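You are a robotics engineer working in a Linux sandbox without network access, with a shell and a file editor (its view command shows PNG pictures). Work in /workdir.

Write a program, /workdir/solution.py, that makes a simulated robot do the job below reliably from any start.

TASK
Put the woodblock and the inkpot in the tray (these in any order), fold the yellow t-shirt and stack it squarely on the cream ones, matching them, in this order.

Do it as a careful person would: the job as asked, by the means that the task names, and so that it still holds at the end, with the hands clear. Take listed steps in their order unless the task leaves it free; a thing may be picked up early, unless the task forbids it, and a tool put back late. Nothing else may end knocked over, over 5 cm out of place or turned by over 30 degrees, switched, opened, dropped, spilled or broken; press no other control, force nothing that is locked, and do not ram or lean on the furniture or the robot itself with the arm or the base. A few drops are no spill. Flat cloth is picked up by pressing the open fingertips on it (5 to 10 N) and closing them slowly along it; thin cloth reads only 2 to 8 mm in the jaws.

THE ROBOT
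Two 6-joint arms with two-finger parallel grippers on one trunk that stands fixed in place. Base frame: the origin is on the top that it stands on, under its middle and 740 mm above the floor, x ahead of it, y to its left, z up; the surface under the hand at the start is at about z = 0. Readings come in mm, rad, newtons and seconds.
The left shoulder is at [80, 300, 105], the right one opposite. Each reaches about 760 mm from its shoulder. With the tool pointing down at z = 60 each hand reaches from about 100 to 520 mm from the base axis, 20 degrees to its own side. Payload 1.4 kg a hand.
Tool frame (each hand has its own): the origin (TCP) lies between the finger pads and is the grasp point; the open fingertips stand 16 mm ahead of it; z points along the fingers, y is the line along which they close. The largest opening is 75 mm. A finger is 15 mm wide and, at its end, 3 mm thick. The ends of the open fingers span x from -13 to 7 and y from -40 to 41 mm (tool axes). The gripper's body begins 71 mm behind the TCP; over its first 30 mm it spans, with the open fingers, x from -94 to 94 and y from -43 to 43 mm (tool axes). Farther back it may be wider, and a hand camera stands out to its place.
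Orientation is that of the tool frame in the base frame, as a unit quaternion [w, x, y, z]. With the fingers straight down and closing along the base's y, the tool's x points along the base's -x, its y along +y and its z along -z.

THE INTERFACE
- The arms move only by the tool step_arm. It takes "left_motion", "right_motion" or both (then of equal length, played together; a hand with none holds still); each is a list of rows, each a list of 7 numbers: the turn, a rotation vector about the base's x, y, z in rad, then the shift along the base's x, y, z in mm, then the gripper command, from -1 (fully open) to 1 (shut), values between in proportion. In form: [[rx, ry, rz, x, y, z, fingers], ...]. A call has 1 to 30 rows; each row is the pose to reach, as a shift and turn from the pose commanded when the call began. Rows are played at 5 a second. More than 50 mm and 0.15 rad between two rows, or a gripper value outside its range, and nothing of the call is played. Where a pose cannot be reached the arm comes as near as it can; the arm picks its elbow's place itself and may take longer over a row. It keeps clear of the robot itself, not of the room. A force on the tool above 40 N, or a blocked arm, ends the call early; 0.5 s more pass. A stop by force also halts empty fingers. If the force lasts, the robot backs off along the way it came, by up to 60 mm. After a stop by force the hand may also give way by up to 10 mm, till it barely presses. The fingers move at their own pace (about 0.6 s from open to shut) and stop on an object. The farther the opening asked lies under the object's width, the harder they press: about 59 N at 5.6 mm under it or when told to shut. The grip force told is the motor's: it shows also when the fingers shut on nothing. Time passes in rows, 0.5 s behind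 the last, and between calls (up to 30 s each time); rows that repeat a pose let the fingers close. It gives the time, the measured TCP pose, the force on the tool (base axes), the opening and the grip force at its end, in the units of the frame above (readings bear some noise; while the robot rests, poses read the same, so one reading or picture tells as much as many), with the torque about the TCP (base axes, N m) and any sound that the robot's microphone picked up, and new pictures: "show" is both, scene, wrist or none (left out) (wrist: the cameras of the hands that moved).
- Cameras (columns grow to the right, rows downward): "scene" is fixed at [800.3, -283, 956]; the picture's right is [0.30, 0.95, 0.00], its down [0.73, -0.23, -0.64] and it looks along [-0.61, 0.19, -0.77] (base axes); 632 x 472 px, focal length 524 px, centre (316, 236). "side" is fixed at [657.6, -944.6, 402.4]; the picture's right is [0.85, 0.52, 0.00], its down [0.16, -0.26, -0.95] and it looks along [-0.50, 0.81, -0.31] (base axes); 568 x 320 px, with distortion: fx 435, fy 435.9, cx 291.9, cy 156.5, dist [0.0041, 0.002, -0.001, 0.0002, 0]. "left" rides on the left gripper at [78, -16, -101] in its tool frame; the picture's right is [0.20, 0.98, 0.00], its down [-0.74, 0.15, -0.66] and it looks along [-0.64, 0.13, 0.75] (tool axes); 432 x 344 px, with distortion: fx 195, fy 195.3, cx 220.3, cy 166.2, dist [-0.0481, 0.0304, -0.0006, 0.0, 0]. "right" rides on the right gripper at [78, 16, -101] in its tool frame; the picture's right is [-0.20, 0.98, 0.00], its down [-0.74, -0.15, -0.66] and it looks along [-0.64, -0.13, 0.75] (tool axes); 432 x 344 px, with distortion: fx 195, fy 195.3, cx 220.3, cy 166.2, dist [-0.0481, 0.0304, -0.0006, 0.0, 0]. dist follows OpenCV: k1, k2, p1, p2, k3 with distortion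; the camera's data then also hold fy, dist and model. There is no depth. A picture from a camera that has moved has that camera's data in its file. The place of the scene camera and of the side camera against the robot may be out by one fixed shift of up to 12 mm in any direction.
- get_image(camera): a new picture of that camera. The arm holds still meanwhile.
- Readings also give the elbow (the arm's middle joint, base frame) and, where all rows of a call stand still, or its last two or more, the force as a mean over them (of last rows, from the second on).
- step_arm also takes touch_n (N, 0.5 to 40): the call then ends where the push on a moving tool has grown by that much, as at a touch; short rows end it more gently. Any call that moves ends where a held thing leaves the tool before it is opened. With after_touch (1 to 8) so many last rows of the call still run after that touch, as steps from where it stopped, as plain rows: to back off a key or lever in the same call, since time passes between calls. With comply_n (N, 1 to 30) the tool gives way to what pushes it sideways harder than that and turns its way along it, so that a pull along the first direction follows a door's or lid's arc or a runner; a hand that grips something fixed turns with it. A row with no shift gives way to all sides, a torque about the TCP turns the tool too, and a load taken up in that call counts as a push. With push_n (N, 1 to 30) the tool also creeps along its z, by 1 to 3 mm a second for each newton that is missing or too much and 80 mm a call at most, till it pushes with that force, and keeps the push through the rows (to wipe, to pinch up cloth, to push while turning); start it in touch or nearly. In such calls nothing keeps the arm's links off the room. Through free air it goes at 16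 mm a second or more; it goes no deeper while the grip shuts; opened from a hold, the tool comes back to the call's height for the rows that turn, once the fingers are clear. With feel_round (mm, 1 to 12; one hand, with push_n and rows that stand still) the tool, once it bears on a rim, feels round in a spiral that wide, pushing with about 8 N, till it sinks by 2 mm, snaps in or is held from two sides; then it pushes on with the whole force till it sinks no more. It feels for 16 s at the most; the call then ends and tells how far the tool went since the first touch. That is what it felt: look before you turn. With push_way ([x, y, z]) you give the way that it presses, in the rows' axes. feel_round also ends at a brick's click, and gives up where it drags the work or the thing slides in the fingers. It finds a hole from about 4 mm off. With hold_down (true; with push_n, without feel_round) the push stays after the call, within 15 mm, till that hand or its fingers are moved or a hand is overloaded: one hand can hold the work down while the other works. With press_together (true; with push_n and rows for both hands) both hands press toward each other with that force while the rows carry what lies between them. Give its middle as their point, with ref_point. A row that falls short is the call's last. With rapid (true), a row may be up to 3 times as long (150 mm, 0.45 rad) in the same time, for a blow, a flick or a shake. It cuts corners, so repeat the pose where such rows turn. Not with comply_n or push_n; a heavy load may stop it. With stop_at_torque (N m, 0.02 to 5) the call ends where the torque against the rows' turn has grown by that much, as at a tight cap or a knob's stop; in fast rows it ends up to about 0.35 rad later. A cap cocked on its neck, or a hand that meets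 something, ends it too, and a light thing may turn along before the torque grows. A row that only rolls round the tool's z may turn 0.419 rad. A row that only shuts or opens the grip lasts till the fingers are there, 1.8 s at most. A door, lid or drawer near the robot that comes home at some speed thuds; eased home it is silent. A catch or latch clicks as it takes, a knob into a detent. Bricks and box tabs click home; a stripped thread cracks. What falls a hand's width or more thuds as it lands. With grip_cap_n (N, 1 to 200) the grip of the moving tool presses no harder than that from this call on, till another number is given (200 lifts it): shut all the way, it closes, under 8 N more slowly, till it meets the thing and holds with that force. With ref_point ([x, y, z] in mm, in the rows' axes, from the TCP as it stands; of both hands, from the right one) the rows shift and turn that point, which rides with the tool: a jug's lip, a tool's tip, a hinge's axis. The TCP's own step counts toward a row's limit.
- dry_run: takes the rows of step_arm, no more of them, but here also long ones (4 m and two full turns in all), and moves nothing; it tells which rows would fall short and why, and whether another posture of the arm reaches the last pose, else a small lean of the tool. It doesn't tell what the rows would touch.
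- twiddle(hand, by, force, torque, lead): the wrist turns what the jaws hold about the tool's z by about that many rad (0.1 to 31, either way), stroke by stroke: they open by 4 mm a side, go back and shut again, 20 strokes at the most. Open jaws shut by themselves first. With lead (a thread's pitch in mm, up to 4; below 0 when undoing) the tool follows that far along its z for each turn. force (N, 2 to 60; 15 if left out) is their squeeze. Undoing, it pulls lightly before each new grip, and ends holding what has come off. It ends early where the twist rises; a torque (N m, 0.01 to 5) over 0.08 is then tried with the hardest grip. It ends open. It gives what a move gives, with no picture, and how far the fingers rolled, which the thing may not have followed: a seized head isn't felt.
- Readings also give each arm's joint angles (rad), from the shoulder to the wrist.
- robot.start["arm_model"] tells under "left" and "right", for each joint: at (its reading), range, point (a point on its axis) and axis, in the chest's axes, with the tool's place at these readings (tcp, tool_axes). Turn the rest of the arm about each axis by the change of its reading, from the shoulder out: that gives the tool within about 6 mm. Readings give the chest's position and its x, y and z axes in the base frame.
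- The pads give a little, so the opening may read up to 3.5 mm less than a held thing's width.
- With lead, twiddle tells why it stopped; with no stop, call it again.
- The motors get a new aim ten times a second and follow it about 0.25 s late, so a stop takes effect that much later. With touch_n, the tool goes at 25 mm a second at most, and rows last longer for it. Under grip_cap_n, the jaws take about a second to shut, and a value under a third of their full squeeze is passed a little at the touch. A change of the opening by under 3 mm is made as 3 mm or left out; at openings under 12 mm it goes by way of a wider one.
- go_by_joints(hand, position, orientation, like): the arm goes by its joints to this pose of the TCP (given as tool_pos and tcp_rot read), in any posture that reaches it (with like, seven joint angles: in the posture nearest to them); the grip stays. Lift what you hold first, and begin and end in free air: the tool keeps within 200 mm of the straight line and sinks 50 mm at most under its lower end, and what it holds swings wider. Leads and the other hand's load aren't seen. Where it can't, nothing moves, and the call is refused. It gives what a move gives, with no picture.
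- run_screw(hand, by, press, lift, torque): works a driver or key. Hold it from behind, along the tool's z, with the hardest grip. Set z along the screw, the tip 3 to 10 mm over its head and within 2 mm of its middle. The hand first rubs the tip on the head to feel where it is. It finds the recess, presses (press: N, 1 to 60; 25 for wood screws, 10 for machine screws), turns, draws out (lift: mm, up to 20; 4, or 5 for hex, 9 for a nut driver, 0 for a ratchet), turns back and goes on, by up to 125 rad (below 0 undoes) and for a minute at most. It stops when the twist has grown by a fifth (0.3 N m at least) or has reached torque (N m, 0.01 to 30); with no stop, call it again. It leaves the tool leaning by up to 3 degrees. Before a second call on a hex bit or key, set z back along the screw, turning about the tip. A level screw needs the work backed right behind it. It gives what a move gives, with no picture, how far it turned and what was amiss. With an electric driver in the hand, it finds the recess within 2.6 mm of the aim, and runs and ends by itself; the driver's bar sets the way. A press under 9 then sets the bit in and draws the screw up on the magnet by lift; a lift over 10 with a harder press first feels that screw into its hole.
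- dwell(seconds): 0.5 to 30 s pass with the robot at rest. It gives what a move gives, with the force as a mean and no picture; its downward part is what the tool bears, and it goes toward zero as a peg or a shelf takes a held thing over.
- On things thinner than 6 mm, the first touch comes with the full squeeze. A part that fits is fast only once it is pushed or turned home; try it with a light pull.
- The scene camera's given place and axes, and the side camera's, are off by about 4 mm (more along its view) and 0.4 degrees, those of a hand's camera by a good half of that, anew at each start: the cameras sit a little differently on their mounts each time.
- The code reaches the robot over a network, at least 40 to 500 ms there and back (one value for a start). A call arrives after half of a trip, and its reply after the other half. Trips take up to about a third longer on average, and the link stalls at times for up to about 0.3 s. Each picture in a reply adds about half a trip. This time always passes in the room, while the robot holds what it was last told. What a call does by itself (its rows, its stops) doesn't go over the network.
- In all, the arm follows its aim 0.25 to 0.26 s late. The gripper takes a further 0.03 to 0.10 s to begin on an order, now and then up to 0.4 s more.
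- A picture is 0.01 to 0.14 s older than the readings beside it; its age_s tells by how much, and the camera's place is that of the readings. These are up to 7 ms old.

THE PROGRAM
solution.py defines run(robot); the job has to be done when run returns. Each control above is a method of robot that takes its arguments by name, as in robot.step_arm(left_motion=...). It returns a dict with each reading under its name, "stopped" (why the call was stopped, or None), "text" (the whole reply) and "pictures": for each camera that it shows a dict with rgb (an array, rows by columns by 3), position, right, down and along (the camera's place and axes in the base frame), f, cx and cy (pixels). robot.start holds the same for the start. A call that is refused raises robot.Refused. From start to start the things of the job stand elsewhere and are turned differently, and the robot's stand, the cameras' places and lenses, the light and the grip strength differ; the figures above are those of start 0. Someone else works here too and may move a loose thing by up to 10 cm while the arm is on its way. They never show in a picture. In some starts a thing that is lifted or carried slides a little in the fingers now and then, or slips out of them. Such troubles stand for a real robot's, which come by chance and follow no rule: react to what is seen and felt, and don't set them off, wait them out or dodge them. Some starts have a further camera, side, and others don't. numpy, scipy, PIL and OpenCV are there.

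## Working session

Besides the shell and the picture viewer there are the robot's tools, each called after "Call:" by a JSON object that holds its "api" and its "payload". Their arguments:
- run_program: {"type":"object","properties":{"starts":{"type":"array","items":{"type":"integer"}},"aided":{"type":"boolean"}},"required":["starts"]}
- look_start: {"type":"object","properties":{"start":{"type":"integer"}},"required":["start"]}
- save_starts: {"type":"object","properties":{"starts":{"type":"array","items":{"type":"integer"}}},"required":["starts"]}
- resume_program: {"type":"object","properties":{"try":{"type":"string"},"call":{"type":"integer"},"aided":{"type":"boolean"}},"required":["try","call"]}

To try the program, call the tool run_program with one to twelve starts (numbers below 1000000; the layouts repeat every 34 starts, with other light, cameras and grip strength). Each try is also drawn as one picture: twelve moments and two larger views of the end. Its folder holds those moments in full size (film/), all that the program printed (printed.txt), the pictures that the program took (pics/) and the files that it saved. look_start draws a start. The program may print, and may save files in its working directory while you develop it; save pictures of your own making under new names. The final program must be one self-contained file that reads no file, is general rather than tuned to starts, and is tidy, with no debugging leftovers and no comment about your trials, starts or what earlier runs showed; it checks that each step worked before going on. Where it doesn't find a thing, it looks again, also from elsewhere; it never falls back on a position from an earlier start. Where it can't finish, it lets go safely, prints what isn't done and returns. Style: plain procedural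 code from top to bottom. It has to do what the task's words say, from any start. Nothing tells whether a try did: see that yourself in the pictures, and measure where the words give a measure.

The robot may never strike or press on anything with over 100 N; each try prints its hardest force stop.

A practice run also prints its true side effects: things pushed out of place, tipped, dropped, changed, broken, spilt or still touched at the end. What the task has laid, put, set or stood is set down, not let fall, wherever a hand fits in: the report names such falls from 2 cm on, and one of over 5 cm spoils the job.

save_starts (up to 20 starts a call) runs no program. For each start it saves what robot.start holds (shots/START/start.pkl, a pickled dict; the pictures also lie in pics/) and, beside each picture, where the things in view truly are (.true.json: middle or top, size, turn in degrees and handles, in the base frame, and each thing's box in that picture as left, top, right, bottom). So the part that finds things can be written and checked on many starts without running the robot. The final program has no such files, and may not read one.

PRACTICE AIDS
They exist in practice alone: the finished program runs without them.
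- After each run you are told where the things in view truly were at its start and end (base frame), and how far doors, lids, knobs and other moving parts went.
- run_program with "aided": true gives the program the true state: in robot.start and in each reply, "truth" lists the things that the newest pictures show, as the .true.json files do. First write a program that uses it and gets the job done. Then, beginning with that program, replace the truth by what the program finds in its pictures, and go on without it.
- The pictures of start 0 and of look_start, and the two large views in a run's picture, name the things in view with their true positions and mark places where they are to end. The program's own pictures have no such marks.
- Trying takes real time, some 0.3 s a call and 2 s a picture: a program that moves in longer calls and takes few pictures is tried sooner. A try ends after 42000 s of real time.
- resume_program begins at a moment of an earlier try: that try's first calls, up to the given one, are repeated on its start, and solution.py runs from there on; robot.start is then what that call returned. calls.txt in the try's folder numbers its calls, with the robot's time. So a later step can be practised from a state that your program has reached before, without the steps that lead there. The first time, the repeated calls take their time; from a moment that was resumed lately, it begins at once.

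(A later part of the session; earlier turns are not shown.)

```bash
cd /workdir; cat src/e_shirt.py src/f_run.py
```

```text
# ---------------------------------------------------------------- the shirt

# From the shirt's middle: where its shoulders are held (and how far inside its edge), and the lines of the side folds.
SHOULDERS, INSET, FOLD_LINE = {"left": 128.0, "right": -128.0}, 5.0, 95.0
# From the collar of the halved shirt: its hem and its fold; and how far from its ends the hands take it.
HEM, LENGTH, FROM_END = 48.0, 225.0, {"left": 27.0, "right": 79.0}
SHIFT, SPEED, JAWS = 42.0, 200, 60.0
END, FAR, TOUCH, TWIST = 63, 114, 32, 16
DRAG = dict(first=10, path=((70, 420, 1), (170, 370, 1), (258, 307, 1), (266, 228, 0.3), (256, 217, 0.3)))
LAY = dict(first=42, path=((100, 397, 1), (190, 320, 0.7), (266, 228, 0.3), (256, 217, 0.3)))
P = dict(back=25, top=190, mid=134, late=45, **LAY)


def see_shirt(frame, length, width, z):
    """A map of the shirt, which is expected within this rectangle."""
    now["overview"] = clear_view(frame, length, width, z)
    shirt = shirt_map(now["overview"], z)
    if not (shirt > 0).any():
        raise Trouble("the shirt is nowhere to be seen")
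    return shirt


def find_cuff(pile):
    """The end of the sleeve that lies toward the left arm."""
    heap = GRID[shirt_map(now["overview"], 20) > 0]
    middle = heap.mean(0) if len(heap) > 1000 else (260, pile[1] - 560)
    return end_of(see_shirt((*middle, 0), 300, 340, 3), 108, 32)


def drag_out(pile):
    """Drags the heap by its sleeve toward the left arm, which draws the collar and the shoulders out."""
    cuff = find_cuff(pile)
    yaw = min(40, radial("right", cuff) + 105) - P["back"]
    leans = hover({"right": cuff}, {"right": [(yaw, 0)]}, 0, 34)
    closer = end_of(shirt_map(look("right"), 3), 108, 32, cuff)
    cuff = cuff if closer is None else closer
    pinch({"right": cuff}, 0, leans, 34, (1.5, 9), 8, {"right": [-8 * unit(108)] * 2})
    # A heap near the robot is drawn outward too, so that the right hand finds room at its shoulder.
    outward = max(270 - cuff[0], 0)
    goal = np.array([320 + outward / 4, max(min(placed(pile, -63, -155)[1], max(cuff[1] + 310, -60)), cuff[1] + 240, -80)])
    first = cuff + 60 * unit(95 if cuff[0] > 230 or cuff[1] > -300 else 50)
    second = (335 + 0.7 * outward, max(first[1] + 30, goal[1] - 150))
    spots = [(*first, P["top"]), (*second, P["mid"]), (*(goal + [outward / 5, -40]), 128),
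             (*goal, 16 + PILE_TOP * (in_frame(pile, goal)[1] > -150))]
    # On its way the hand turns as far as its wrist allows, which takes the twist out of the sleeve.
    way = [(*cuff, P["top"], yaw)] + [(*spot, min(radial("right", spot) + 108, yaw + 170)) for spot in spots]
    leans = best_grips({"right": grip_options("right", spots[-1], [(way[-1][3], 0)])})[2]
    carry({"right": way, "left": [here("left"), here("left"), (290, max(goal[1] + 280, 220), 170, 0)]}, 250, leans=leans)
    let_go(["right"], 40)
    now["collar"] = np.array([*(goal - [120, 180]), -14]), 0.0


def shoulder_point(collar, across):
    """A point just inside the shirt's upper edge, so far from its middle, and the heading from the edge inward."""
    inward = collar[2] - np.sign(across) * 25
    return placed(collar, np.interp(abs(across), EDGE_ACROSS, EDGE_BELOW), across) + INSET * unit(inward), inward


def aim_at_shoulder(hand, collar, across, z):
    """Where to pinch a shoulder, as the hand that hovers over it sees it."""
    shirt = shirt_map(look(hand), z + 4 + z / 6) * (np.linalg.norm(GRID - tip_of(hand)[:2], axis=-1) < 125)
    misfit, closer = find_collar(shirt, collar, np.array([17, 17, 5]), 125, 4.5)
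    now.setdefault("notes", []).append(("collar2", misfit, in_frame(collar, closer)))
    return inside_edge(shirt, *shoulder_point(closer, across), INSET, 20)


def side_places(length, side):
    """Where the hands pinch the halved shirt, from its collar: on the line of one side fold."""
    return {"left": (length - FROM_END["left"], side * FOLD_LINE), "right": (FROM_END["right"], side * FOLD_LINE)}


def halved_place(pile, side):
    """Where the halved shirt's collar is to lie: so that the line of the side fold on that side is well on the pile."""
    return np.array([*placed(pile, -LENGTH / 2 - 12, -side * SHIFT), pile[2]])


def easier_side(pile):
    """The side (+1 left, -1 right) on which the hands most easily take the halved shirt and set it down again."""
    costs = {-1: 0.0, 1: 0.0}
    for side in costs:
        spots = [(hand, placed(halved_place(pile, side), *place)) for hand, place in side_places(LENGTH, side).items()]
        for hand, point in spots + [spots[side > 0]]:
            cost, _, lean, _ = grip_options(hand, (*point, PILE_TOP), yaws_for(hand, point, pile[2] + 90, 15))[0]
            costs[side] += cost + (max(lean - 15, 0) / 15) ** 2
    now.setdefault("notes", []).append(("costs", costs))
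    return min(costs, key=costs.get)


def take_shoulders(target):
    """Pinches both shoulders, with yaws that also serve for laying the shirt down at target."""
    place, z = now["collar"]
    shirt = see_shirt((*placed(place, 70, 0), place[2]), 240, 460, z + 4)
    misfit, collar = find_collar(shirt, place, np.array([60, 60, 35] if z == 0 else [30, 30, 12]), 128, 12)
    now.setdefault("notes", []).append(("collar1", misfit, collar, place))
    if misfit > 6:
        raise Trouble("the collar is not to be seen")
    now["collar"] = collar, z
    points, yaws, nudges = {}, {}, {}
    for hand, across in SHOULDERS.items():
        points[hand], inward = shoulder_point(collar, across)
        end = (*placed(target, *in_frame(collar, points[hand])), PILE_TOP)
        yaws[hand] = [(yaw, cost + grip_options(hand, end, [(yaw + target[2] - collar[2], 0)])[0][0])
                      for yaw, cost in yaws_for(hand, points[hand], inward, 25)]
        nudges[hand] = (7 * unit(inward), 8 * unit(heading_of(collar[:2] - points[hand])) - 4 * unit(inward))
    leans = hover(points, yaws, z, 60)
    points = {hand: aim_at_shoulder(hand, collar, across, z) for hand, across in SHOULDERS.items()}
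    pinch(points, z, leans, 28, (1.1, 3.6), 8, nudges)


def halve(target, side):
    """Hangs the shirt from its shoulders and lays it down with its collar at target, its lower half under its chest."""
    line = tip_of("left") - tip_of("right")
    places = {hand: shoulder_point((0, 0, 0), across)[0] for hand, across in SHOULDERS.items()}
    between = places["left"] - places["right"]
    taut = (np.linalg.norm(line[:2]) - np.linalg.norm(between)) / 2 + 2
    ways = {}
    for hand, outward in zip(HANDS, (1, -1)):
        below, across = places[hand] + [0, outward * taut]
        yaw = here(hand)[3] + target[2] + heading_of(between) - heading_of(line)
        # The hem touches down later where it hangs beside the pile, so that hand stays behind the other.
        late = P["late"] * (side * outward < 0)
        first = max(P["first"] - late, reach(target - [0, 0, 90], hand, -across, 225))
        path = [(first, 495 - below), (first, 440 - below)]
        path += [(max(along - share * late, first + 45), height - below) for along, height, share in P["path"]]
        path += [(below + 18, 28), (below, 8)]
        path = [(*placed(target, along, across), PILE_TOP + height, yaw) for along, height in path]
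        ways[hand] = [tip_of(hand) + [0, 0, 90], (370, tip_of(hand)[1], 440), (340, path[0][1], path[0][2])] + path
    leans = best_grips({hand: grip_options(hand, ways[hand][-2][:3], [(ways[hand][-2][3], 0)]) for hand in HANDS})[2]
    carry({hand: ways[hand][:4] for hand in HANDS}, 300, wait=3, show="scene")
    carry({hand: ways[hand][4:-3] for hand in HANDS}, SPEED, wait=1, show="scene")
    carry({hand: ways[hand][-3:-1] for hand in HANDS}, SPEED, leans=leans)
    carry({hand: ways[hand][-1:] for hand in HANDS}, 100, leans=leans)
    heading = heading_of(tip_of("left") - tip_of("right")) - heading_of(between)
    collar = np.mean([placed((*tip_of(hand)[:2], heading), *-places[hand]) for hand in HANDS], 0)
    now["collar"] = np.array([*collar, heading]), PILE_TOP
    let_go(HANDS, 34)


def take_side(side):
    """Pinches the halved shirt through all its layers on the line of one side fold. Returns the frame of its middle."""
    collar, z = now["collar"]
    shirt = see_shirt((*placed(collar, LENGTH / 2, 0), collar[2]), 280, 360, z + 10)
    lengths = [300 - edge_along(shirt, placed(collar, 300, side * across), collar[2] + 180, 160) for across in (0, 60, 90)]
    length = np.nanmedian(lengths + [LENGTH])
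    now.setdefault("notes", []).append(("lengths", lengths, collar))
    ends = []
    for hand, inward, inset, least, wish in (("left", collar[2] + 180, 27, 3.0, 0), ("right", collar[2], 52, 3.8, 18)):
        point = placed(collar, *side_places(length, side)[hand]) + now["aside"][hand] * unit(collar[2] + 90)
        leans = hover({hand: point}, {hand: yaws_for(hand, point, collar[2] + 90, 15)}, z, JAWS, wish)
        closer = inside_edge(shirt_map(look(hand), z + 10), point, inward, inset, 22)
        now.setdefault("notes", []).append(("aim", hand, in_frame(collar, point), in_frame(collar, closer)))
        point += 0.8 * (closer - point)
        pinch({hand: point}, z, leans, JAWS, (least, JAWS), 10, {hand: [12 * unit(inward)] * 2})
        ends.append(in_frame(collar, point - FROM_END[hand] * unit(inward))[0])
    return np.array([*placed(collar, np.mean(ends), 0), collar[2]])


def fold_sides(middle, side, pile):
    """Hangs the halved shirt from the line of one side fold and lays it on the pile, both sides under its middle."""
    z = now["collar"][1]
    yaws = {hand: here(hand)[3] + pile[2] - middle[2] for hand in HANDS}
    held = {hand: in_frame(middle, tip_of(hand)) for hand in HANDS}
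    ways = together(middle, held, yaws, [(0, -20 * side, z + 100), (0, -50 * side, z + 300)])
    for hand, taut, late in (("left", 5, TWIST), ("right", -5, 0)):
        # The end without the sleeve touches down later, so its hand stays behind the other.
        for across, height in ((TOUCH + 20 + late, 372), (TOUCH + late, 295), (late / 2 - FAR, 162), (late / 2 + 5 - FAR, 154),
                               (END - 10, 28), (END, 12)):
            across = side * across + now["aside"][hand]
            ways[hand].append((*placed(pile, held[hand][0] + taut, across), PILE_TOP + height, yaws[hand]))
    # The hand whose fingers would point away from the shirt's middle ends upright; the other one makes room.
    upright = "left" if side < 0 else "right"
    cost, _, leans = best_grips({upright: grip_options(upright, ways[upright][-1][:3], [(yaws[upright], 0)])})
    leans = leans if cost < 1.5 else {}
    carry({hand: ways[hand][:3] for hand in HANDS}, 250, wait=5, show="scene")
    carry({hand: ways[hand][3:5] for hand in HANDS}, SPEED, wait=1, show="scene")
    carry({hand: ways[hand][5:7] for hand in HANDS}, SPEED, leans=leans)
    carry({hand: ways[hand][7:] for hand in HANDS}, 100, leans=leans)
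    now["collar"] = np.array([*placed(pile, -LENGTH / 2, 0), pile[2]]), PILE_TOP
    let_go(HANDS, 24)


def reach(frame, hand, along, radius):
    """How far to the left of a frame's axis, so far along it, a hand is at this radius from its arm's base."""
    base = in_frame(frame, BASE[hand])
    return base[1] + np.sqrt(max(radius ** 2 - (along - base[0]) ** 2, 0))


def pat(pile):
    """Presses the loops of the folds flat, all round the stack."""
    spots = [placed(pile, *spot) for spot in ((-50, 68), (20, 68), (84, 68), (84, 0), (84, -68), (20, -68), (-50, -68))]
    for hand in HANDS:
        mine = [spot for spot in spots if (hand == "left") == (np.linalg.norm(spot - BASE["left"][:2]) < 530)]
        if mine:
            hover({hand: mine[0]}, {hand: [(radial(hand, mine[0]), 0)]}, PILE_TOP + 30, 30)
            move({hand: [(*spot, PILE_TOP + height, radial(hand, spot)) for spot in mine for height in (66, 8, 8, 8, 66, 66)]}, 350)


def flaws(pile):
    """What the scene camera shows to be wrong with the folded shirt's outline, in words; empty if it is neat."""
    shirt = np.minimum(see_shirt(pile, 330, 300, PILE_TOP + 6), shirt_map(now["overview"], PILE_TOP + 20))
    points = in_frame(pile, GRID[shirt > 0])
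    if len(points) < 2000:
        return ["it is not on the pile"]
    low, high = np.percentile(points, [0.1, 99.9], axis=0)
    size = np.array([PILE_LENGTH, PILE_WIDTH])
    fill = len(points) * CELL ** 2 / np.prod(high - low)
    now.setdefault("notes", []).append(("outline", low, high, fill * 100))
    checks = {"its size is not that of the pile": abs(high - low - size).max() > 28,
              "its edges are not those of the pile": max(abs(low + size / 2).max(), abs(high - size / 2).max()) > 27,
              "it is not square": fill < 0.78}
    return [words for words, wrong in checks.items() if wrong]


def put_down(pile):
    """Lowers whatever the hands still hold onto what lies below, and lets go."""
    hands = [hand for hand in HANDS if now["opening"][hand] == 0]
    if hands:
        on_board = any(abs(in_frame(pile, tip_of(hand))[1]) < 130 for hand in hands)
        move({hand: [(*tip_of(hand)[:2], min(tip_of(hand)[2], 15 + PILE_TOP * on_board))] for hand in hands}, 150)
        let_go(hands, 60)


def fold_shirt(pile):
    """Folds the shirt in half and then on both sides. What does not come out neat is laid out and folded anew."""
    side = easier_side(pile)
    pile = pile + sight_pile(pile, side)
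    target = halved_place(pile, side)
    now.setdefault("notes", []).append(("target", target, PILE_TOP, side))
    drag_out(pile)
    for attempt in range(ATTEMPTS):
        try:
            take_shoulders(target)
            halve(target, side)
            fold_sides(take_side(side), side, pile)
            pat(pile)
            wrong = flaws(pile)
        except Trouble as trouble:
            put_down(pile)
            wrong = [str(trouble)]
        if not wrong:
            return
        print(f"The shirt is not neat yet: {', '.join(wrong)}.")
    raise Trouble("the shirt does not come out neat")


def sight_pile(pile, side):
    """Each hand looks at the pile's corner where it will lay the shirt. Returns how far the scene camera is out."""
    errors = {}
    for hand, along in (("left", 80), ("right", -60)):
        point = placed(pile, along, side * 62)
        yaws = yaws_for(hand, point, pile[2] + 90, 15)
        if grip_options(hand, (*point, PILE_TOP + 18), yaws)[0][0] < 2:
            hover({hand: point}, {hand: yaws}, PILE_TOP - 18, 75)
            error = in_frame(pile, pile_beside(hand, pile))
            now.setdefault("notes", []).append(("sight", hand, error, pile))
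            errors |= {hand: error} if np.linalg.norm(error) < 42 else {}
    mean = 0.9 * np.mean(list(errors.values()) or [[0, 0]], 0)
    now["aside"] = {hand: 0.9 * errors[hand][1] - mean[1] if hand in errors else 0.0 for hand in HANDS}
    now["scene shift"] = np.append(placed(pile, *mean) - pile[:2], 0)
    return now["scene shift"]


ATTEMPTS = 3


# ---------------------------------------------------------------- the job

def survey(y):
    """Looks over the board, which is expected at y. Returns the frames of the tray and the pile."""
    now["overview"] = clear_view((330, y + 60, 0), 380, 420, 30)
    tray = find("tray", now["overview"])
    tray = locate("tray", (200, y, 0), 200, 300) if tray is None else tray
    pile = find("pile", now["overview"], placed(tray, 190, 0), 150)
    return tray, locate("pile", (*placed(tray, 190, 0), 0), 300, 300) if pile is None else pile


def slide_board(tray, goal):
    """Pushes the board sideways by its edge till the tray on it stands level with goal."""
    for _ in range(3):
        distance = in_frame(tray, goal)[1]
        if abs(distance) < 20:
            return
        way = np.sign(distance)
        start, end = (placed(tray, 122, across - way * BOARD_WIDTH / 2) for across in (-45 * way, distance))
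        leans = hover({"left": start}, {"left": [(tray[2] - 90 * way, 0)]}, 0, 75, -20)
        move({"left": [(*start, 7)]}, 100, leans)
        tips = np.linspace(tip_of("left"), (*end, tip_of("left")[2]), int(abs(distance) / 14) + 4)
        play({"left": [(tip, tool_axes("left"), 75) for tip in (tips[0], *tips, tips[-1])]}, push_n=4, push_way=[0, 0, -1], show="both")
        let_go(["left"], 75)
        tray = locate("tray", (*goal[:2], tray[2]), 140, 320)
        now.setdefault("notes", []).append(("slid", distance, in_frame(tray, goal)))
    if abs(in_frame(tray, goal)[1]) > 35:
        raise Trouble("the board does not slide to its place")


def stack_shirt(tray, pile):
    """Folds the shirt onto the pile; if that lies too far from the right arm, the board is moved over and back."""
    along, across = in_frame(pile, placed(halved_place(pile, -1), *side_places(LENGTH, -1)["right"]))
    lack = across - reach(pile, "right", along, 495)
    if lack < 35:
        return fold_shirt(pile)
    room = -in_frame(tray, find_cuff(pile))[1] - BOARD_WIDTH / 2 - 150
    nearer = placed(tray, 0, -min(lack, room, 230))
    slide_board(tray, nearer)
    moved, pile = survey(nearer[1])
    try:
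        fold_shirt(pile)
    finally:
        slide_board(moved + now["scene shift"], tray + now["scene shift"])


def run(robot):
    now.update(robot.start, robot=robot, scene=robot.start["pictures"]["scene"], opening=dict.fromkeys(HANDS, 75.0))
    now["table"] = {name: table_hues(robot.start["pictures"][name]) for name in ("scene", *HANDS)}
    now["scene shift"] = np.zeros(3)
    left_to_do = ["put the inkpot in the tray", "put the woodblock in the tray", "fold and stack the shirt"]
    try:
        glimpse = find("tray", look("scene"))
        tray, pile = survey(60 if glimpse is None else glimpse[1])
        for name in SLOT:
            tray = stow(name, tray, pile)
            left_to_do.pop(0)
        play({"left": [(tip_of("left") + [0, 0, 10], tool_axes("left"), 60)]}, grip_cap_n=200)
        stack_shirt(*survey(tray[1]))
        left_to_do.pop(0)
    except (Trouble, robot.Refused) as trouble:
        print(f"Stopped: {trouble}. Not done: {'; '.join(left_to_do)}.")
```

```bash
cd /workdir; cat src/a_arms.py src/c_hands.py
```

```text
import cv2
import numpy as np
from scipy.spatial.transform import Rotation

# Lengths are in mm and angles in degrees, in the base frame.
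HANDS = ("left", "right")
OTHER = {"left": "right", "right": "left"}
BASE = {"left": np.array([60.0, 300.0, 0.0]), "right": np.array([60.0, -300.0, 0.0])}
DOWN = np.diag([-1.0, 1.0, -1.0])
TIP = 16.0
UPPER_ARM, FOREARM, WRIST, KNEE = 264.0, 252.3, 74.1, 0.24
WRIST_TO_TIP = np.array([44.0, 0.0, 166.3 + TIP])
LIMITS = np.array([[-2.58, 2.58], [-1.536, 2.059], [0.035, 3.054],
                   [-1.536, 1.536], [-1.536, 1.536], [-2.059, 2.059]])
# Balls that cover a hand (tool axes, from the fingertips) and their radii; the arm's balls follow.
HAND_BALLS = np.array([[-3, 0, -18], [-24, 0, -56], [-20, -30, -98], [-20, 30, -98], [-68, -30, -98], [-68, 30, -98],
                       [-44, 0, -145], [-44, 0, -185], [80, 0, -120], [25, 0, -137]], float)
RADII = np.array([18, 34, 30, 30, 30, 30, 36, 42, 22, 16, 42, 44, 36, 36, 58, 66, 36, 36, 46], float)
LEANS, SWAYS = np.arange(-45.0, 106.0, 5.0), np.arange(-75.0, 76.0, 5.0)

now = {}


class Trouble(Exception):
    """A step has failed in a way that trying again has not mended."""


# ---------------------------------------------------------------- geometry

def wrap(angle):
    return (angle + 180.0) % 360.0 - 180.0


def unit(heading):
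    return np.array([np.cos(np.radians(heading)), np.sin(np.radians(heading))])


def heading_of(vector):
    return np.degrees(np.arctan2(vector[1], vector[0]))


def placed(frame, along, across):
    """The point so far along a frame's axis and so far to its left; a frame is (x, y, heading)."""
    return np.asarray(frame[:2]) + along * unit(frame[2]) + across * unit(frame[2] + 90)


def in_frame(frame, points):
    return (np.asarray(points)[..., :2] - frame[:2]) @ np.array([unit(frame[2]), unit(frame[2] + 90)]).T


def radial(hand, point):
    return heading_of(np.asarray(point[:2]) - BASE[hand][:2])


def attitude(yaw, lean, sway):
    """Tool axes. The fingers close along yaw + 90, lean toward yaw and sway toward yaw + 90."""
    lean, sway = np.broadcast_arrays(np.radians(lean), np.radians(sway))
    tilt = Rotation.from_rotvec(np.stack([sway, -lean, 0 * lean], -1).reshape(-1, 3)).as_matrix()
    turn = Rotation.from_rotvec([0, 0, np.radians(yaw)]).as_matrix()
    return (turn @ tilt @ DOWN).reshape(lean.shape + (3, 3))


# ---------------------------------------------------------------- the arms

def tool_axes(hand):
    return Rotation.from_quat(np.roll(now[hand + "_tcp_rot"], -1)).as_matrix()


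def tip_of(hand):
    return np.array(now[hand + "_tool_pos"]) + TIP * tool_axes(hand)[:, 2]


def attitude_of(hand):
    """Yaw, lean and sway of a hand as it stands."""
    axes = tool_axes(hand)
    pivot = np.cross([0, 0, -1], axes[:, 2])
    tilt = pivot * np.arccos(np.clip(-axes[2, 2], -1, 1)) / max(np.linalg.norm(pivot), 1e-9)
    yaw = heading_of(-Rotation.from_rotvec(-tilt).apply(axes[:, 0]))
    yaw = radial(hand, tip_of(hand)) + wrap(yaw - radial(hand, tip_of(hand)))
    return yaw, -np.degrees(tilt[:2] @ unit(yaw + 90)), np.degrees(tilt[:2] @ unit(yaw))


def arm_shape(hand, tip, axes):
    """For fingertips at tip with any number of attitudes: the strain of each, and the arm's balls."""
    wrist = tip - axes @ WRIST_TO_TIP - BASE[hand]
    swing = np.arctan2(wrist[..., 1], wrist[..., 0])
    c, s = np.cos(swing)[..., None], np.sin(swing)[..., None]
    ahead, aside = c * axes[..., 0, :] + s * axes[..., 1, :], c * axes[..., 1, :] - s * axes[..., 0, :]
    pitch = np.arctan2(ahead[..., 2], axes[..., 2, 2])
    pitch = pitch + 2 * np.pi * (pitch < -1)
    r = np.hypot(wrist[..., 0], wrist[..., 1]) - 20 - WRIST * np.sin(pitch)
    z = wrist[..., 2] - 105 - WRIST * np.cos(pitch)
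    span = np.hypot(r, z)
    bend = np.arccos(np.clip((span ** 2 - UPPER_ARM ** 2 - FOREARM ** 2) / (2 * UPPER_ARM * FOREARM), -1, 1))
    lift = np.arctan2(r, z) - np.arctan2(FOREARM * np.sin(bend), UPPER_ARM + FOREARM * np.cos(bend))
    joints = np.stack([swing, lift, bend + KNEE, pitch - lift - bend - KNEE, np.arcsin(np.clip(-aside[..., 2], -1, 1)),
                       np.arctan2(aside[..., 0], aside[..., 1])], -1)
    margin = np.minimum(joints - LIMITS[:, 0], LIMITS[:, 1] - joints).min(-1)
    elbow = UPPER_ARM * np.stack([np.sin(lift), np.cos(lift)], -1)
    knee = elbow - 55 * np.stack([np.cos(lift + bend + KNEE), -np.sin(lift + bend + KNEE)], -1)
    end = np.stack([r, z], -1)
    motor = end + np.stack([WRIST * np.sin(pitch) - 64 * np.cos(pitch), WRIST * np.cos(pitch) + 64 * np.sin(pitch)], -1)
    links = np.stack([motor, end, (2 * end + knee) / 3, (end + 2 * knee) / 3, knee, elbow, elbow * 0.68, elbow * 0.36,
                      elbow * 0], -2) + [20, 105]
    links = np.stack([c * links[..., 0], s * links[..., 0], links[..., 1]], -1) + BASE[hand]
    balls = np.concatenate([tip + np.einsum("...ij,kj->...ki", axes, HAND_BALLS), links], -2)
    own = gap(balls[..., :10, :], RADII[:10], balls[..., -3:, :], RADII[-3:])
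    pole = (np.hypot(balls[..., 0], balls[..., 1]) - RADII).min(-1) - 45
    floor = (balls[..., 2:, 2] - RADII[2:]).min(-1) - 45
    strain = (barrier(margin, 0.16, 0.03) + barrier(UPPER_ARM + FOREARM - span, 32, 6) + barrier(own, 45, 20)
              + barrier(pole, 20, 0) + barrier(floor, 15, -25) + barrier(np.hypot(wrist[..., 0], wrist[..., 1]), 100, 30))
    return strain, balls


def barrier(value, easy, hard):
    """A cost that is 0 from easy on, 1 at hard, and grows steeply beyond."""
    excess = np.maximum((easy - value) / (easy - hard), 0)
    return excess ** 2 + 10 * np.maximum(excess - 1, 0)


def gap(balls, radii, others, other_radii):
    square = ((balls ** 2).sum(-1)[..., None] + (others ** 2).sum(-1)[..., None, :]
              - 2 * balls @ np.swapaxes(others, -1, -2))
    return (np.sqrt(np.maximum(square, 0)) - radii[:, None] - other_radii).min((-1, -2))


def crowding(balls, others):
    return barrier(gap(balls, RADII, others, RADII), 45, 12)


def balls_of(hand):
    return arm_shape(hand, tip_of(hand), tool_axes(hand))[1]


def grip_options(hand, point, yaws, wish=0):
    """Level attitudes at a point for these (yaw, cost), the easiest first: (cost, yaw, lean, balls)."""
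    leans = np.arange(-30.0, 46.0, 5.0)
    options = []
    for yaw, cost in yaws:
        costs = cost + ((leans - wish) / 50) ** 2 + ((yaw - radial(hand, point)) / 150) ** 2
        for rise in (35, 0):
            strain, balls = arm_shape(hand, np.add(point, [0, 0, rise]), attitude(yaw, leans, 0))
            costs = costs + strain
        options += zip(costs, [yaw] * len(leans), leans, balls)
    return sorted(options, key=lambda option: option[0])[:80]


def yaws_for(hand, point, closing, slack):
    """The yaws that close the fingers along this heading, or within slack of it, each with its cost."""
    return [(radial(hand, point) + wrap(closing - 90 + half_turn + off - radial(hand, point)), (off / 25) ** 2)
            for half_turn in (0, 180) for off in np.arange(-slack, slack + 1, 5)]


def best_grips(options):
    """Of each hand's options, those that are easiest together: their cost, the yaws and the leans."""
    lists = list(options.values())
    total = np.array([option[0] for option in lists[0]])
    if len(lists) == 2:
        first, second = (np.array([option[3] for option in each]) for each in lists)
        total = total[:, None] + [option[0] for option in lists[1]] + crowding(first[:, None], second)
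    picks = {hand: options[hand][k] for hand, k in zip(options, np.unravel_index(total.argmin(), total.shape))}
    return total.min(), {hand: picks[hand][1] for hand in picks}, {hand: picks[hand][2] for hand in picks}


def easiest_leans(costs, first):
    """The smooth sequence of (lean, sway) from first on that has the least sum of the rows' costs."""
    total = costs[0] + ((LEANS[:, None] - first[0]) ** 2 + (SWAYS - first[1]) ** 2) / 150
    total[(abs(LEANS[:, None] - first[0]) > 18) | (abs(SWAYS - first[1]) > 18)] += 1e4
    steps = np.arange(-3, 4)
    effort = (steps[:, None] ** 2 + steps ** 2).ravel() / 12
    choices = []
    for cost in costs[1:]:
        near = np.lib.stride_tricks.sliding_window_view(np.pad(total, 3, constant_values=1e9), (7, 7))
        near = near.reshape(total.shape + (49,)) + effort
        choices.append(near.argmin(-1))
        total = near.min(-1) + cost
    cells = [np.unravel_index(total.argmin(), total.shape)]
    for choice in reversed(choices):
        i, j = cells[-1]
        cells.append((i + choice[i, j] // 7 - 3, j + choice[i, j] % 7 - 3))
    return cells[::-1]


def sample_ways(ways, speed):
    """Rows (x, y, z, yaw, opening) through the waypoints, equally many for each hand."""
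    rows = {hand: [np.array([*tip_of(hand), attitude_of(hand)[0], now["opening"][hand]])] for hand in ways}
    for k in range(max(len(way) for way in ways.values())):
        goals = {}
        for hand, way in ways.items():
            goals[hand] = rows[hand][-1].copy()
            given = way[min(k, len(way) - 1)]
            goals[hand][:len(given)] = given
        count = max(max(np.linalg.norm(goals[hand][:3] - rows[hand][-1][:3]) / (speed / 5),
                        abs(goals[hand][3] - rows[hand][-1][3]) / 15, 1) for hand in ways)
        for hand in ways:
            rows[hand] += list(np.linspace(rows[hand][-1], goals[hand], int(np.ceil(count - 0.2)) + 1)[1:])
    return {hand: np.array(rows[hand][1:]) for hand in ways}


def plan(ways, speed, leans):
    """Rows (tip, axes, opening) for each hand, leant so as to reach and to keep clear of the other arm."""
    rows = sample_ways(ways, speed)
    spare = max([np.ceil(max(abs(attitude_of(hand)[1] - lean), abs(attitude_of(hand)[2])) / 15) - len(rows[hand])
                 for hand, lean in leans.items()] + [0])
    axes, costs, balls, chosen = {}, {}, {}, {}
    for hand in ways:
        rows[hand] = np.vstack([rows[hand][:1]] * int(spare) + [rows[hand]])
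        wish = ((LEANS[:, None] - leans.get(hand, 0)) ** 2 + SWAYS ** 2) / 90 ** 2
        axes[hand] = np.array([attitude(row[3], LEANS[:, None], SWAYS) for row in rows[hand]])
        strains, balls[hand] = zip(*[arm_shape(hand, row[:3], each) for row, each in zip(rows[hand], axes[hand])])
        costs[hand] = np.array(strains) + wish
        if len(ways) == 2 and not any(now["opening"].values()):
            # Fingers that tilt along the line between the hands twist the cloth that they carry.
            line = unit(heading_of(rows["left"][-1] - rows["right"][-1]))
            costs[hand] += (axes[hand][..., :2, 2] @ line / 0.7) ** 2
        if hand in leans:
            costs[hand][-1] += 1e3 * (wish > 1e-6)
    count = len(rows[hand])
    taken = {hand: [balls_of(hand)] * count for hand in HANDS if hand not in ways}
    for hand in list(ways) * len(ways):
        crowd = [crowding(mine, others) for mine, others in zip(balls[hand], taken.get(OTHER[hand], []))]
        total = costs[hand] + (np.array(crowd) if crowd else 0)
        chosen[hand] = easiest_leans(total, attitude_of(hand)[1:])
        taken[hand] = [each[cell] for each, cell in zip(balls[hand], chosen[hand])]
        now.setdefault("strain", {})[hand] = [round(float(each[cell]), 1) for each, cell in zip(total, chosen[hand])]
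    return {hand: [(row[:3], each[cell], row[4]) for row, each, cell in zip(rows[hand], axes[hand], chosen[hand])]
            for hand in ways}


def play(rows, **options):
    """Runs rows (tip, axes, opening) as shifts from where the hands stand."""
    count = len(next(iter(rows.values())))
    for first in range(0, count, 30):
        call = dict(options)
        if first + 30 < count:
            call.pop("show", None)
        for hand in rows:
            here, facing = np.array(now[hand + "_tool_pos"]), tool_axes(hand)
            motion = [[*Rotation.from_matrix(axes @ facing.T).as_rotvec(), *(tip - TIP * axes[:, 2] - here),
                       np.clip(1 - opening / 37.5, -1, 1)] for tip, axes, opening in rows[hand][first:first + 30]]
            call[hand + "_motion"] = np.array(motion).tolist()
            now["opening"][hand] = rows[hand][first:first + 30][-1][2]
        if "push_n" not in call and "touch_n" not in call:
            call["rapid"] = True
        now.update({"pictures": {}} | now["robot"].step_arm(**call))
        if now["stopped"] or "out of reach" in now["text"]:
            return


def soften(rows):
    """The rows, with more put in wherever a turn between two of them would be too long for the arm."""
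    last = {hand: (tip_of(hand), tool_axes(hand)) for hand in rows}
    result = {hand: [] for hand in rows}
    for step in zip(*rows.values()):
        turns = {hand: Rotation.from_matrix(row[1] @ last[hand][1].T).as_rotvec() for hand, row in zip(rows, step)}
        parts = 1 + int(max(np.linalg.norm(turn) for turn in turns.values()) / 0.44)
        for hand, (tip, axes, opening) in zip(rows, step):
            for share in np.arange(1, parts + 1) / parts:
                result[hand].append((last[hand][0] + share * (tip - last[hand][0]),
                                     Rotation.from_rotvec(share * turns[hand]).as_matrix() @ last[hand][1], opening))
            last[hand] = (tip, axes)
    return result


def move(ways, speed=350, leans=None, wait=0, **options):
    """Takes the fingertips through waypoints (x, y, z[, yaw[, opening]]); a hand in leans ends level with that lean."""
    for _ in range(2):
        rows = soften(plan(ways, speed, leans or {}))
        play({hand: rows[hand] + rows[hand][-1:] * wait for hand in rows}, **options)
        if "meet the other arm" not in now["text"] or not all(now["opening"].values()):
            return
        play({hand: [(tip_of(hand) + [0, 60 * outward, 25], tool_axes(hand), now["opening"][hand])]
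              for hand, outward in zip(HANDS, (1, -1))})


# ---------------------------------------------------------------- moves of the hands

TRAVEL, HOVER = 140.0, 36.0


def here(hand):
    return np.array([*tip_of(hand), attitude_of(hand)[0]])


def holds(hand):
    return now["opening"][hand] == 0 and now[hand + "_grip_width"] > 0.5


def swing(hand, goal, yaw, opening):
    """Waypoints up to the height of travel and round the arm's base to goal."""
    start = here(hand)
    start[2] = max(start[2], TRAVEL)
    polar = [(np.linalg.norm(point[:2] - BASE[hand][:2]), radial(hand, point), point[2], roll - radial(hand, point))
             for point, roll in ((start, start[3]), (np.asarray(goal), yaw))]
    return [start] + [(*(BASE[hand][:2] + r * unit(heading)), z, heading + roll, opening)
                      for r, heading, z, roll in np.linspace(*polar, 4)[1:]]


def hidden(balls, points):
    """Which of the points an arm hides from the scene camera."""
    rays = points - now["scene"]["position"]
    rays /= np.linalg.norm(rays, axis=1, keepdims=True)
    centres = balls - now["scene"]["position"]
    return ((centres ** 2).sum(1) - (rays @ centres.T) ** 2 < (RADII + 15) ** 2).any(1)


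def parking(hand, points):
    """Waypoints to the nearest place where an arm hides least of these points."""
    options = []
    for heading in range(-105, 61, 15) if hand == "right" else range(-30, 61, 15):
        for reach in (220, 380) if heading <= 30 else (220,):
            tip = np.array([*(BASE[hand][:2] + reach * unit(heading)), 170])
            strain, balls = arm_shape(hand, tip, attitude(heading, 10, 0))
            cost = hidden(balls, points).mean() + np.linalg.norm(tip - tip_of(hand)) / 8000
            options.append((cost + strain / 10 + (abs(tip[1]) < 140), heading, *tip))
    _, heading, *tip = min(options)
    return swing(hand, tip, heading, now["opening"][hand])


def clear_view(frame, length, width, z):
    """The scene camera's picture of a rectangle, taken with the arms out of the way; of two if one will not do."""
    points = at_height([placed(frame, a * length, b * width) for a in np.linspace(-0.5, 0.5, 9)
                        for b in np.linspace(-0.5, 0.5, 9)], z)
    views = []
    while len(views) < 2 and len(points) > 4:
        move({hand: parking(hand, points) for hand in HANDS}, 600, show="scene")
        views.append(look("scene"))
        points = points[hidden(balls_of("left"), points) | hidden(balls_of("right"), points)]
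    first, last = views[0], views[-1]
    return first | {key: np.where(first["free"], first[key], last[key]) for key in ("warm", "golden", "bright", "free")}


def let_go(hands, opening=30):
    """Opens the fingers and draws them back and up; a tilted hand rises so that its lower finger does not dig in."""
    rows = {}
    for hand in hands:
        tip, axes, width = tip_of(hand), tool_axes(hand), now[hand + "_grip_width"]
        lift = (opening - width) / 2 * abs(axes[2, 1])
        rows[hand] = [(tip - back * axes[:, 2] + [0, 0, rise + lift], axes, width + share * (opening - width))
                      for back, rise, share in ((0, 0, 0.6), (0, 0, 1), (12, 3, 1), (25, 20, 1))]
    play(rows, show="wrist")


def giving_way(ways):
    """The ways, and one for the other hand: if it holds cloth, it stays and may tilt; else it steps aside if near."""
    for hand, outward in zip(HANDS, (1, -1)):
        if hand not in ways and holds(hand):
            return ways | {hand: [tip_of(hand)]}
        if hand not in ways:
            edge = max(outward * point[1] for point in ways[OTHER[hand]]) + 260
            if outward * tip_of(hand)[1] < edge:
                return ways | {hand: swing(hand, (290, outward * max(edge + 30, 300), 170), 0, now["opening"][hand])}
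    return ways


def hover(points, yaws, z, opening, wish=0):
    """Brings open hands just over their points, each with the easiest of its yaws; returns their leans."""
    _, yaws, leans = best_grips({hand: grip_options(hand, (*points[hand], z), yaws[hand], wish) for hand in points})
    ways = {hand: swing(hand, (*point, 110 + z / 2), yaws[hand], opening) + [(*point, z + HOVER)]
            for hand, point in points.items()}
    move(giving_way(ways), 500, leans, wait=1, show="wrist")
    return leans


def pinch(points, z, leans, opening, widths, force, nudges):
    """Presses the open fingertips on the cloth and shuts them.

    A hand that holds less or more than widths tries again, shifted by the first or the second of its nudges.
    """
    for tries_left in (2, 1, 0):
        aims = {}
        for hand, point in points.items():
            # A leaning hand slides forward as it presses.
            aim = point - leans[hand] / 4 * unit(here(hand)[3])
            aims[hand] = [(*aim, max(tip_of(hand)[2], z + 25), here(hand)[3], opening), (*aim, z + 7)]
        move(giving_way(aims), 100, {hand: leans[hand] for hand in points}, show="wrist")
        play({hand: [(tip_of(hand), tool_axes(hand), share * opening) for share in (1, 1, 1, 0.6, 0.25, 0)]
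              for hand in points}, push_n=force, push_way=[0, 0, -1], show="wrist")
        if now["stopped"]:
            play({hand: [(tip_of(hand), tool_axes(hand), 0)] for hand in points})
        held = {hand: now[hand + "_grip_width"] for hand in points}
        now.setdefault("notes", []).append(("held", held))
        points = {hand: point + nudges[hand][int(held[hand] > widths[1])] for hand, point in points.items()
                  if held[hand] < 1.1 or tries_left and not widths[0] <= held[hand] <= widths[1]}
        if not points:
            return
        let_go(points, opening)
        force = 10
    raise Trouble("the fingers do not get hold of the shirt")


def carry(ways, speed, **options):
    """Moves hands that hold the shirt, and makes sure that they still do."""
    move(ways, speed, **options)
    if not all(holds(hand) or now["opening"][hand] > 0 for hand in ways):
        raise Trouble("the shirt has slipped out of the fingers")


def together(frame, places, yaws, path):
    """Waypoints for hands at their places in a frame, as that is taken through (along, across, height)."""
    return {hand: [(*placed(frame, along + a, across + b), z, yaws[hand]) for a, b, z in path]
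            for hand, (along, across) in places.items()}
```

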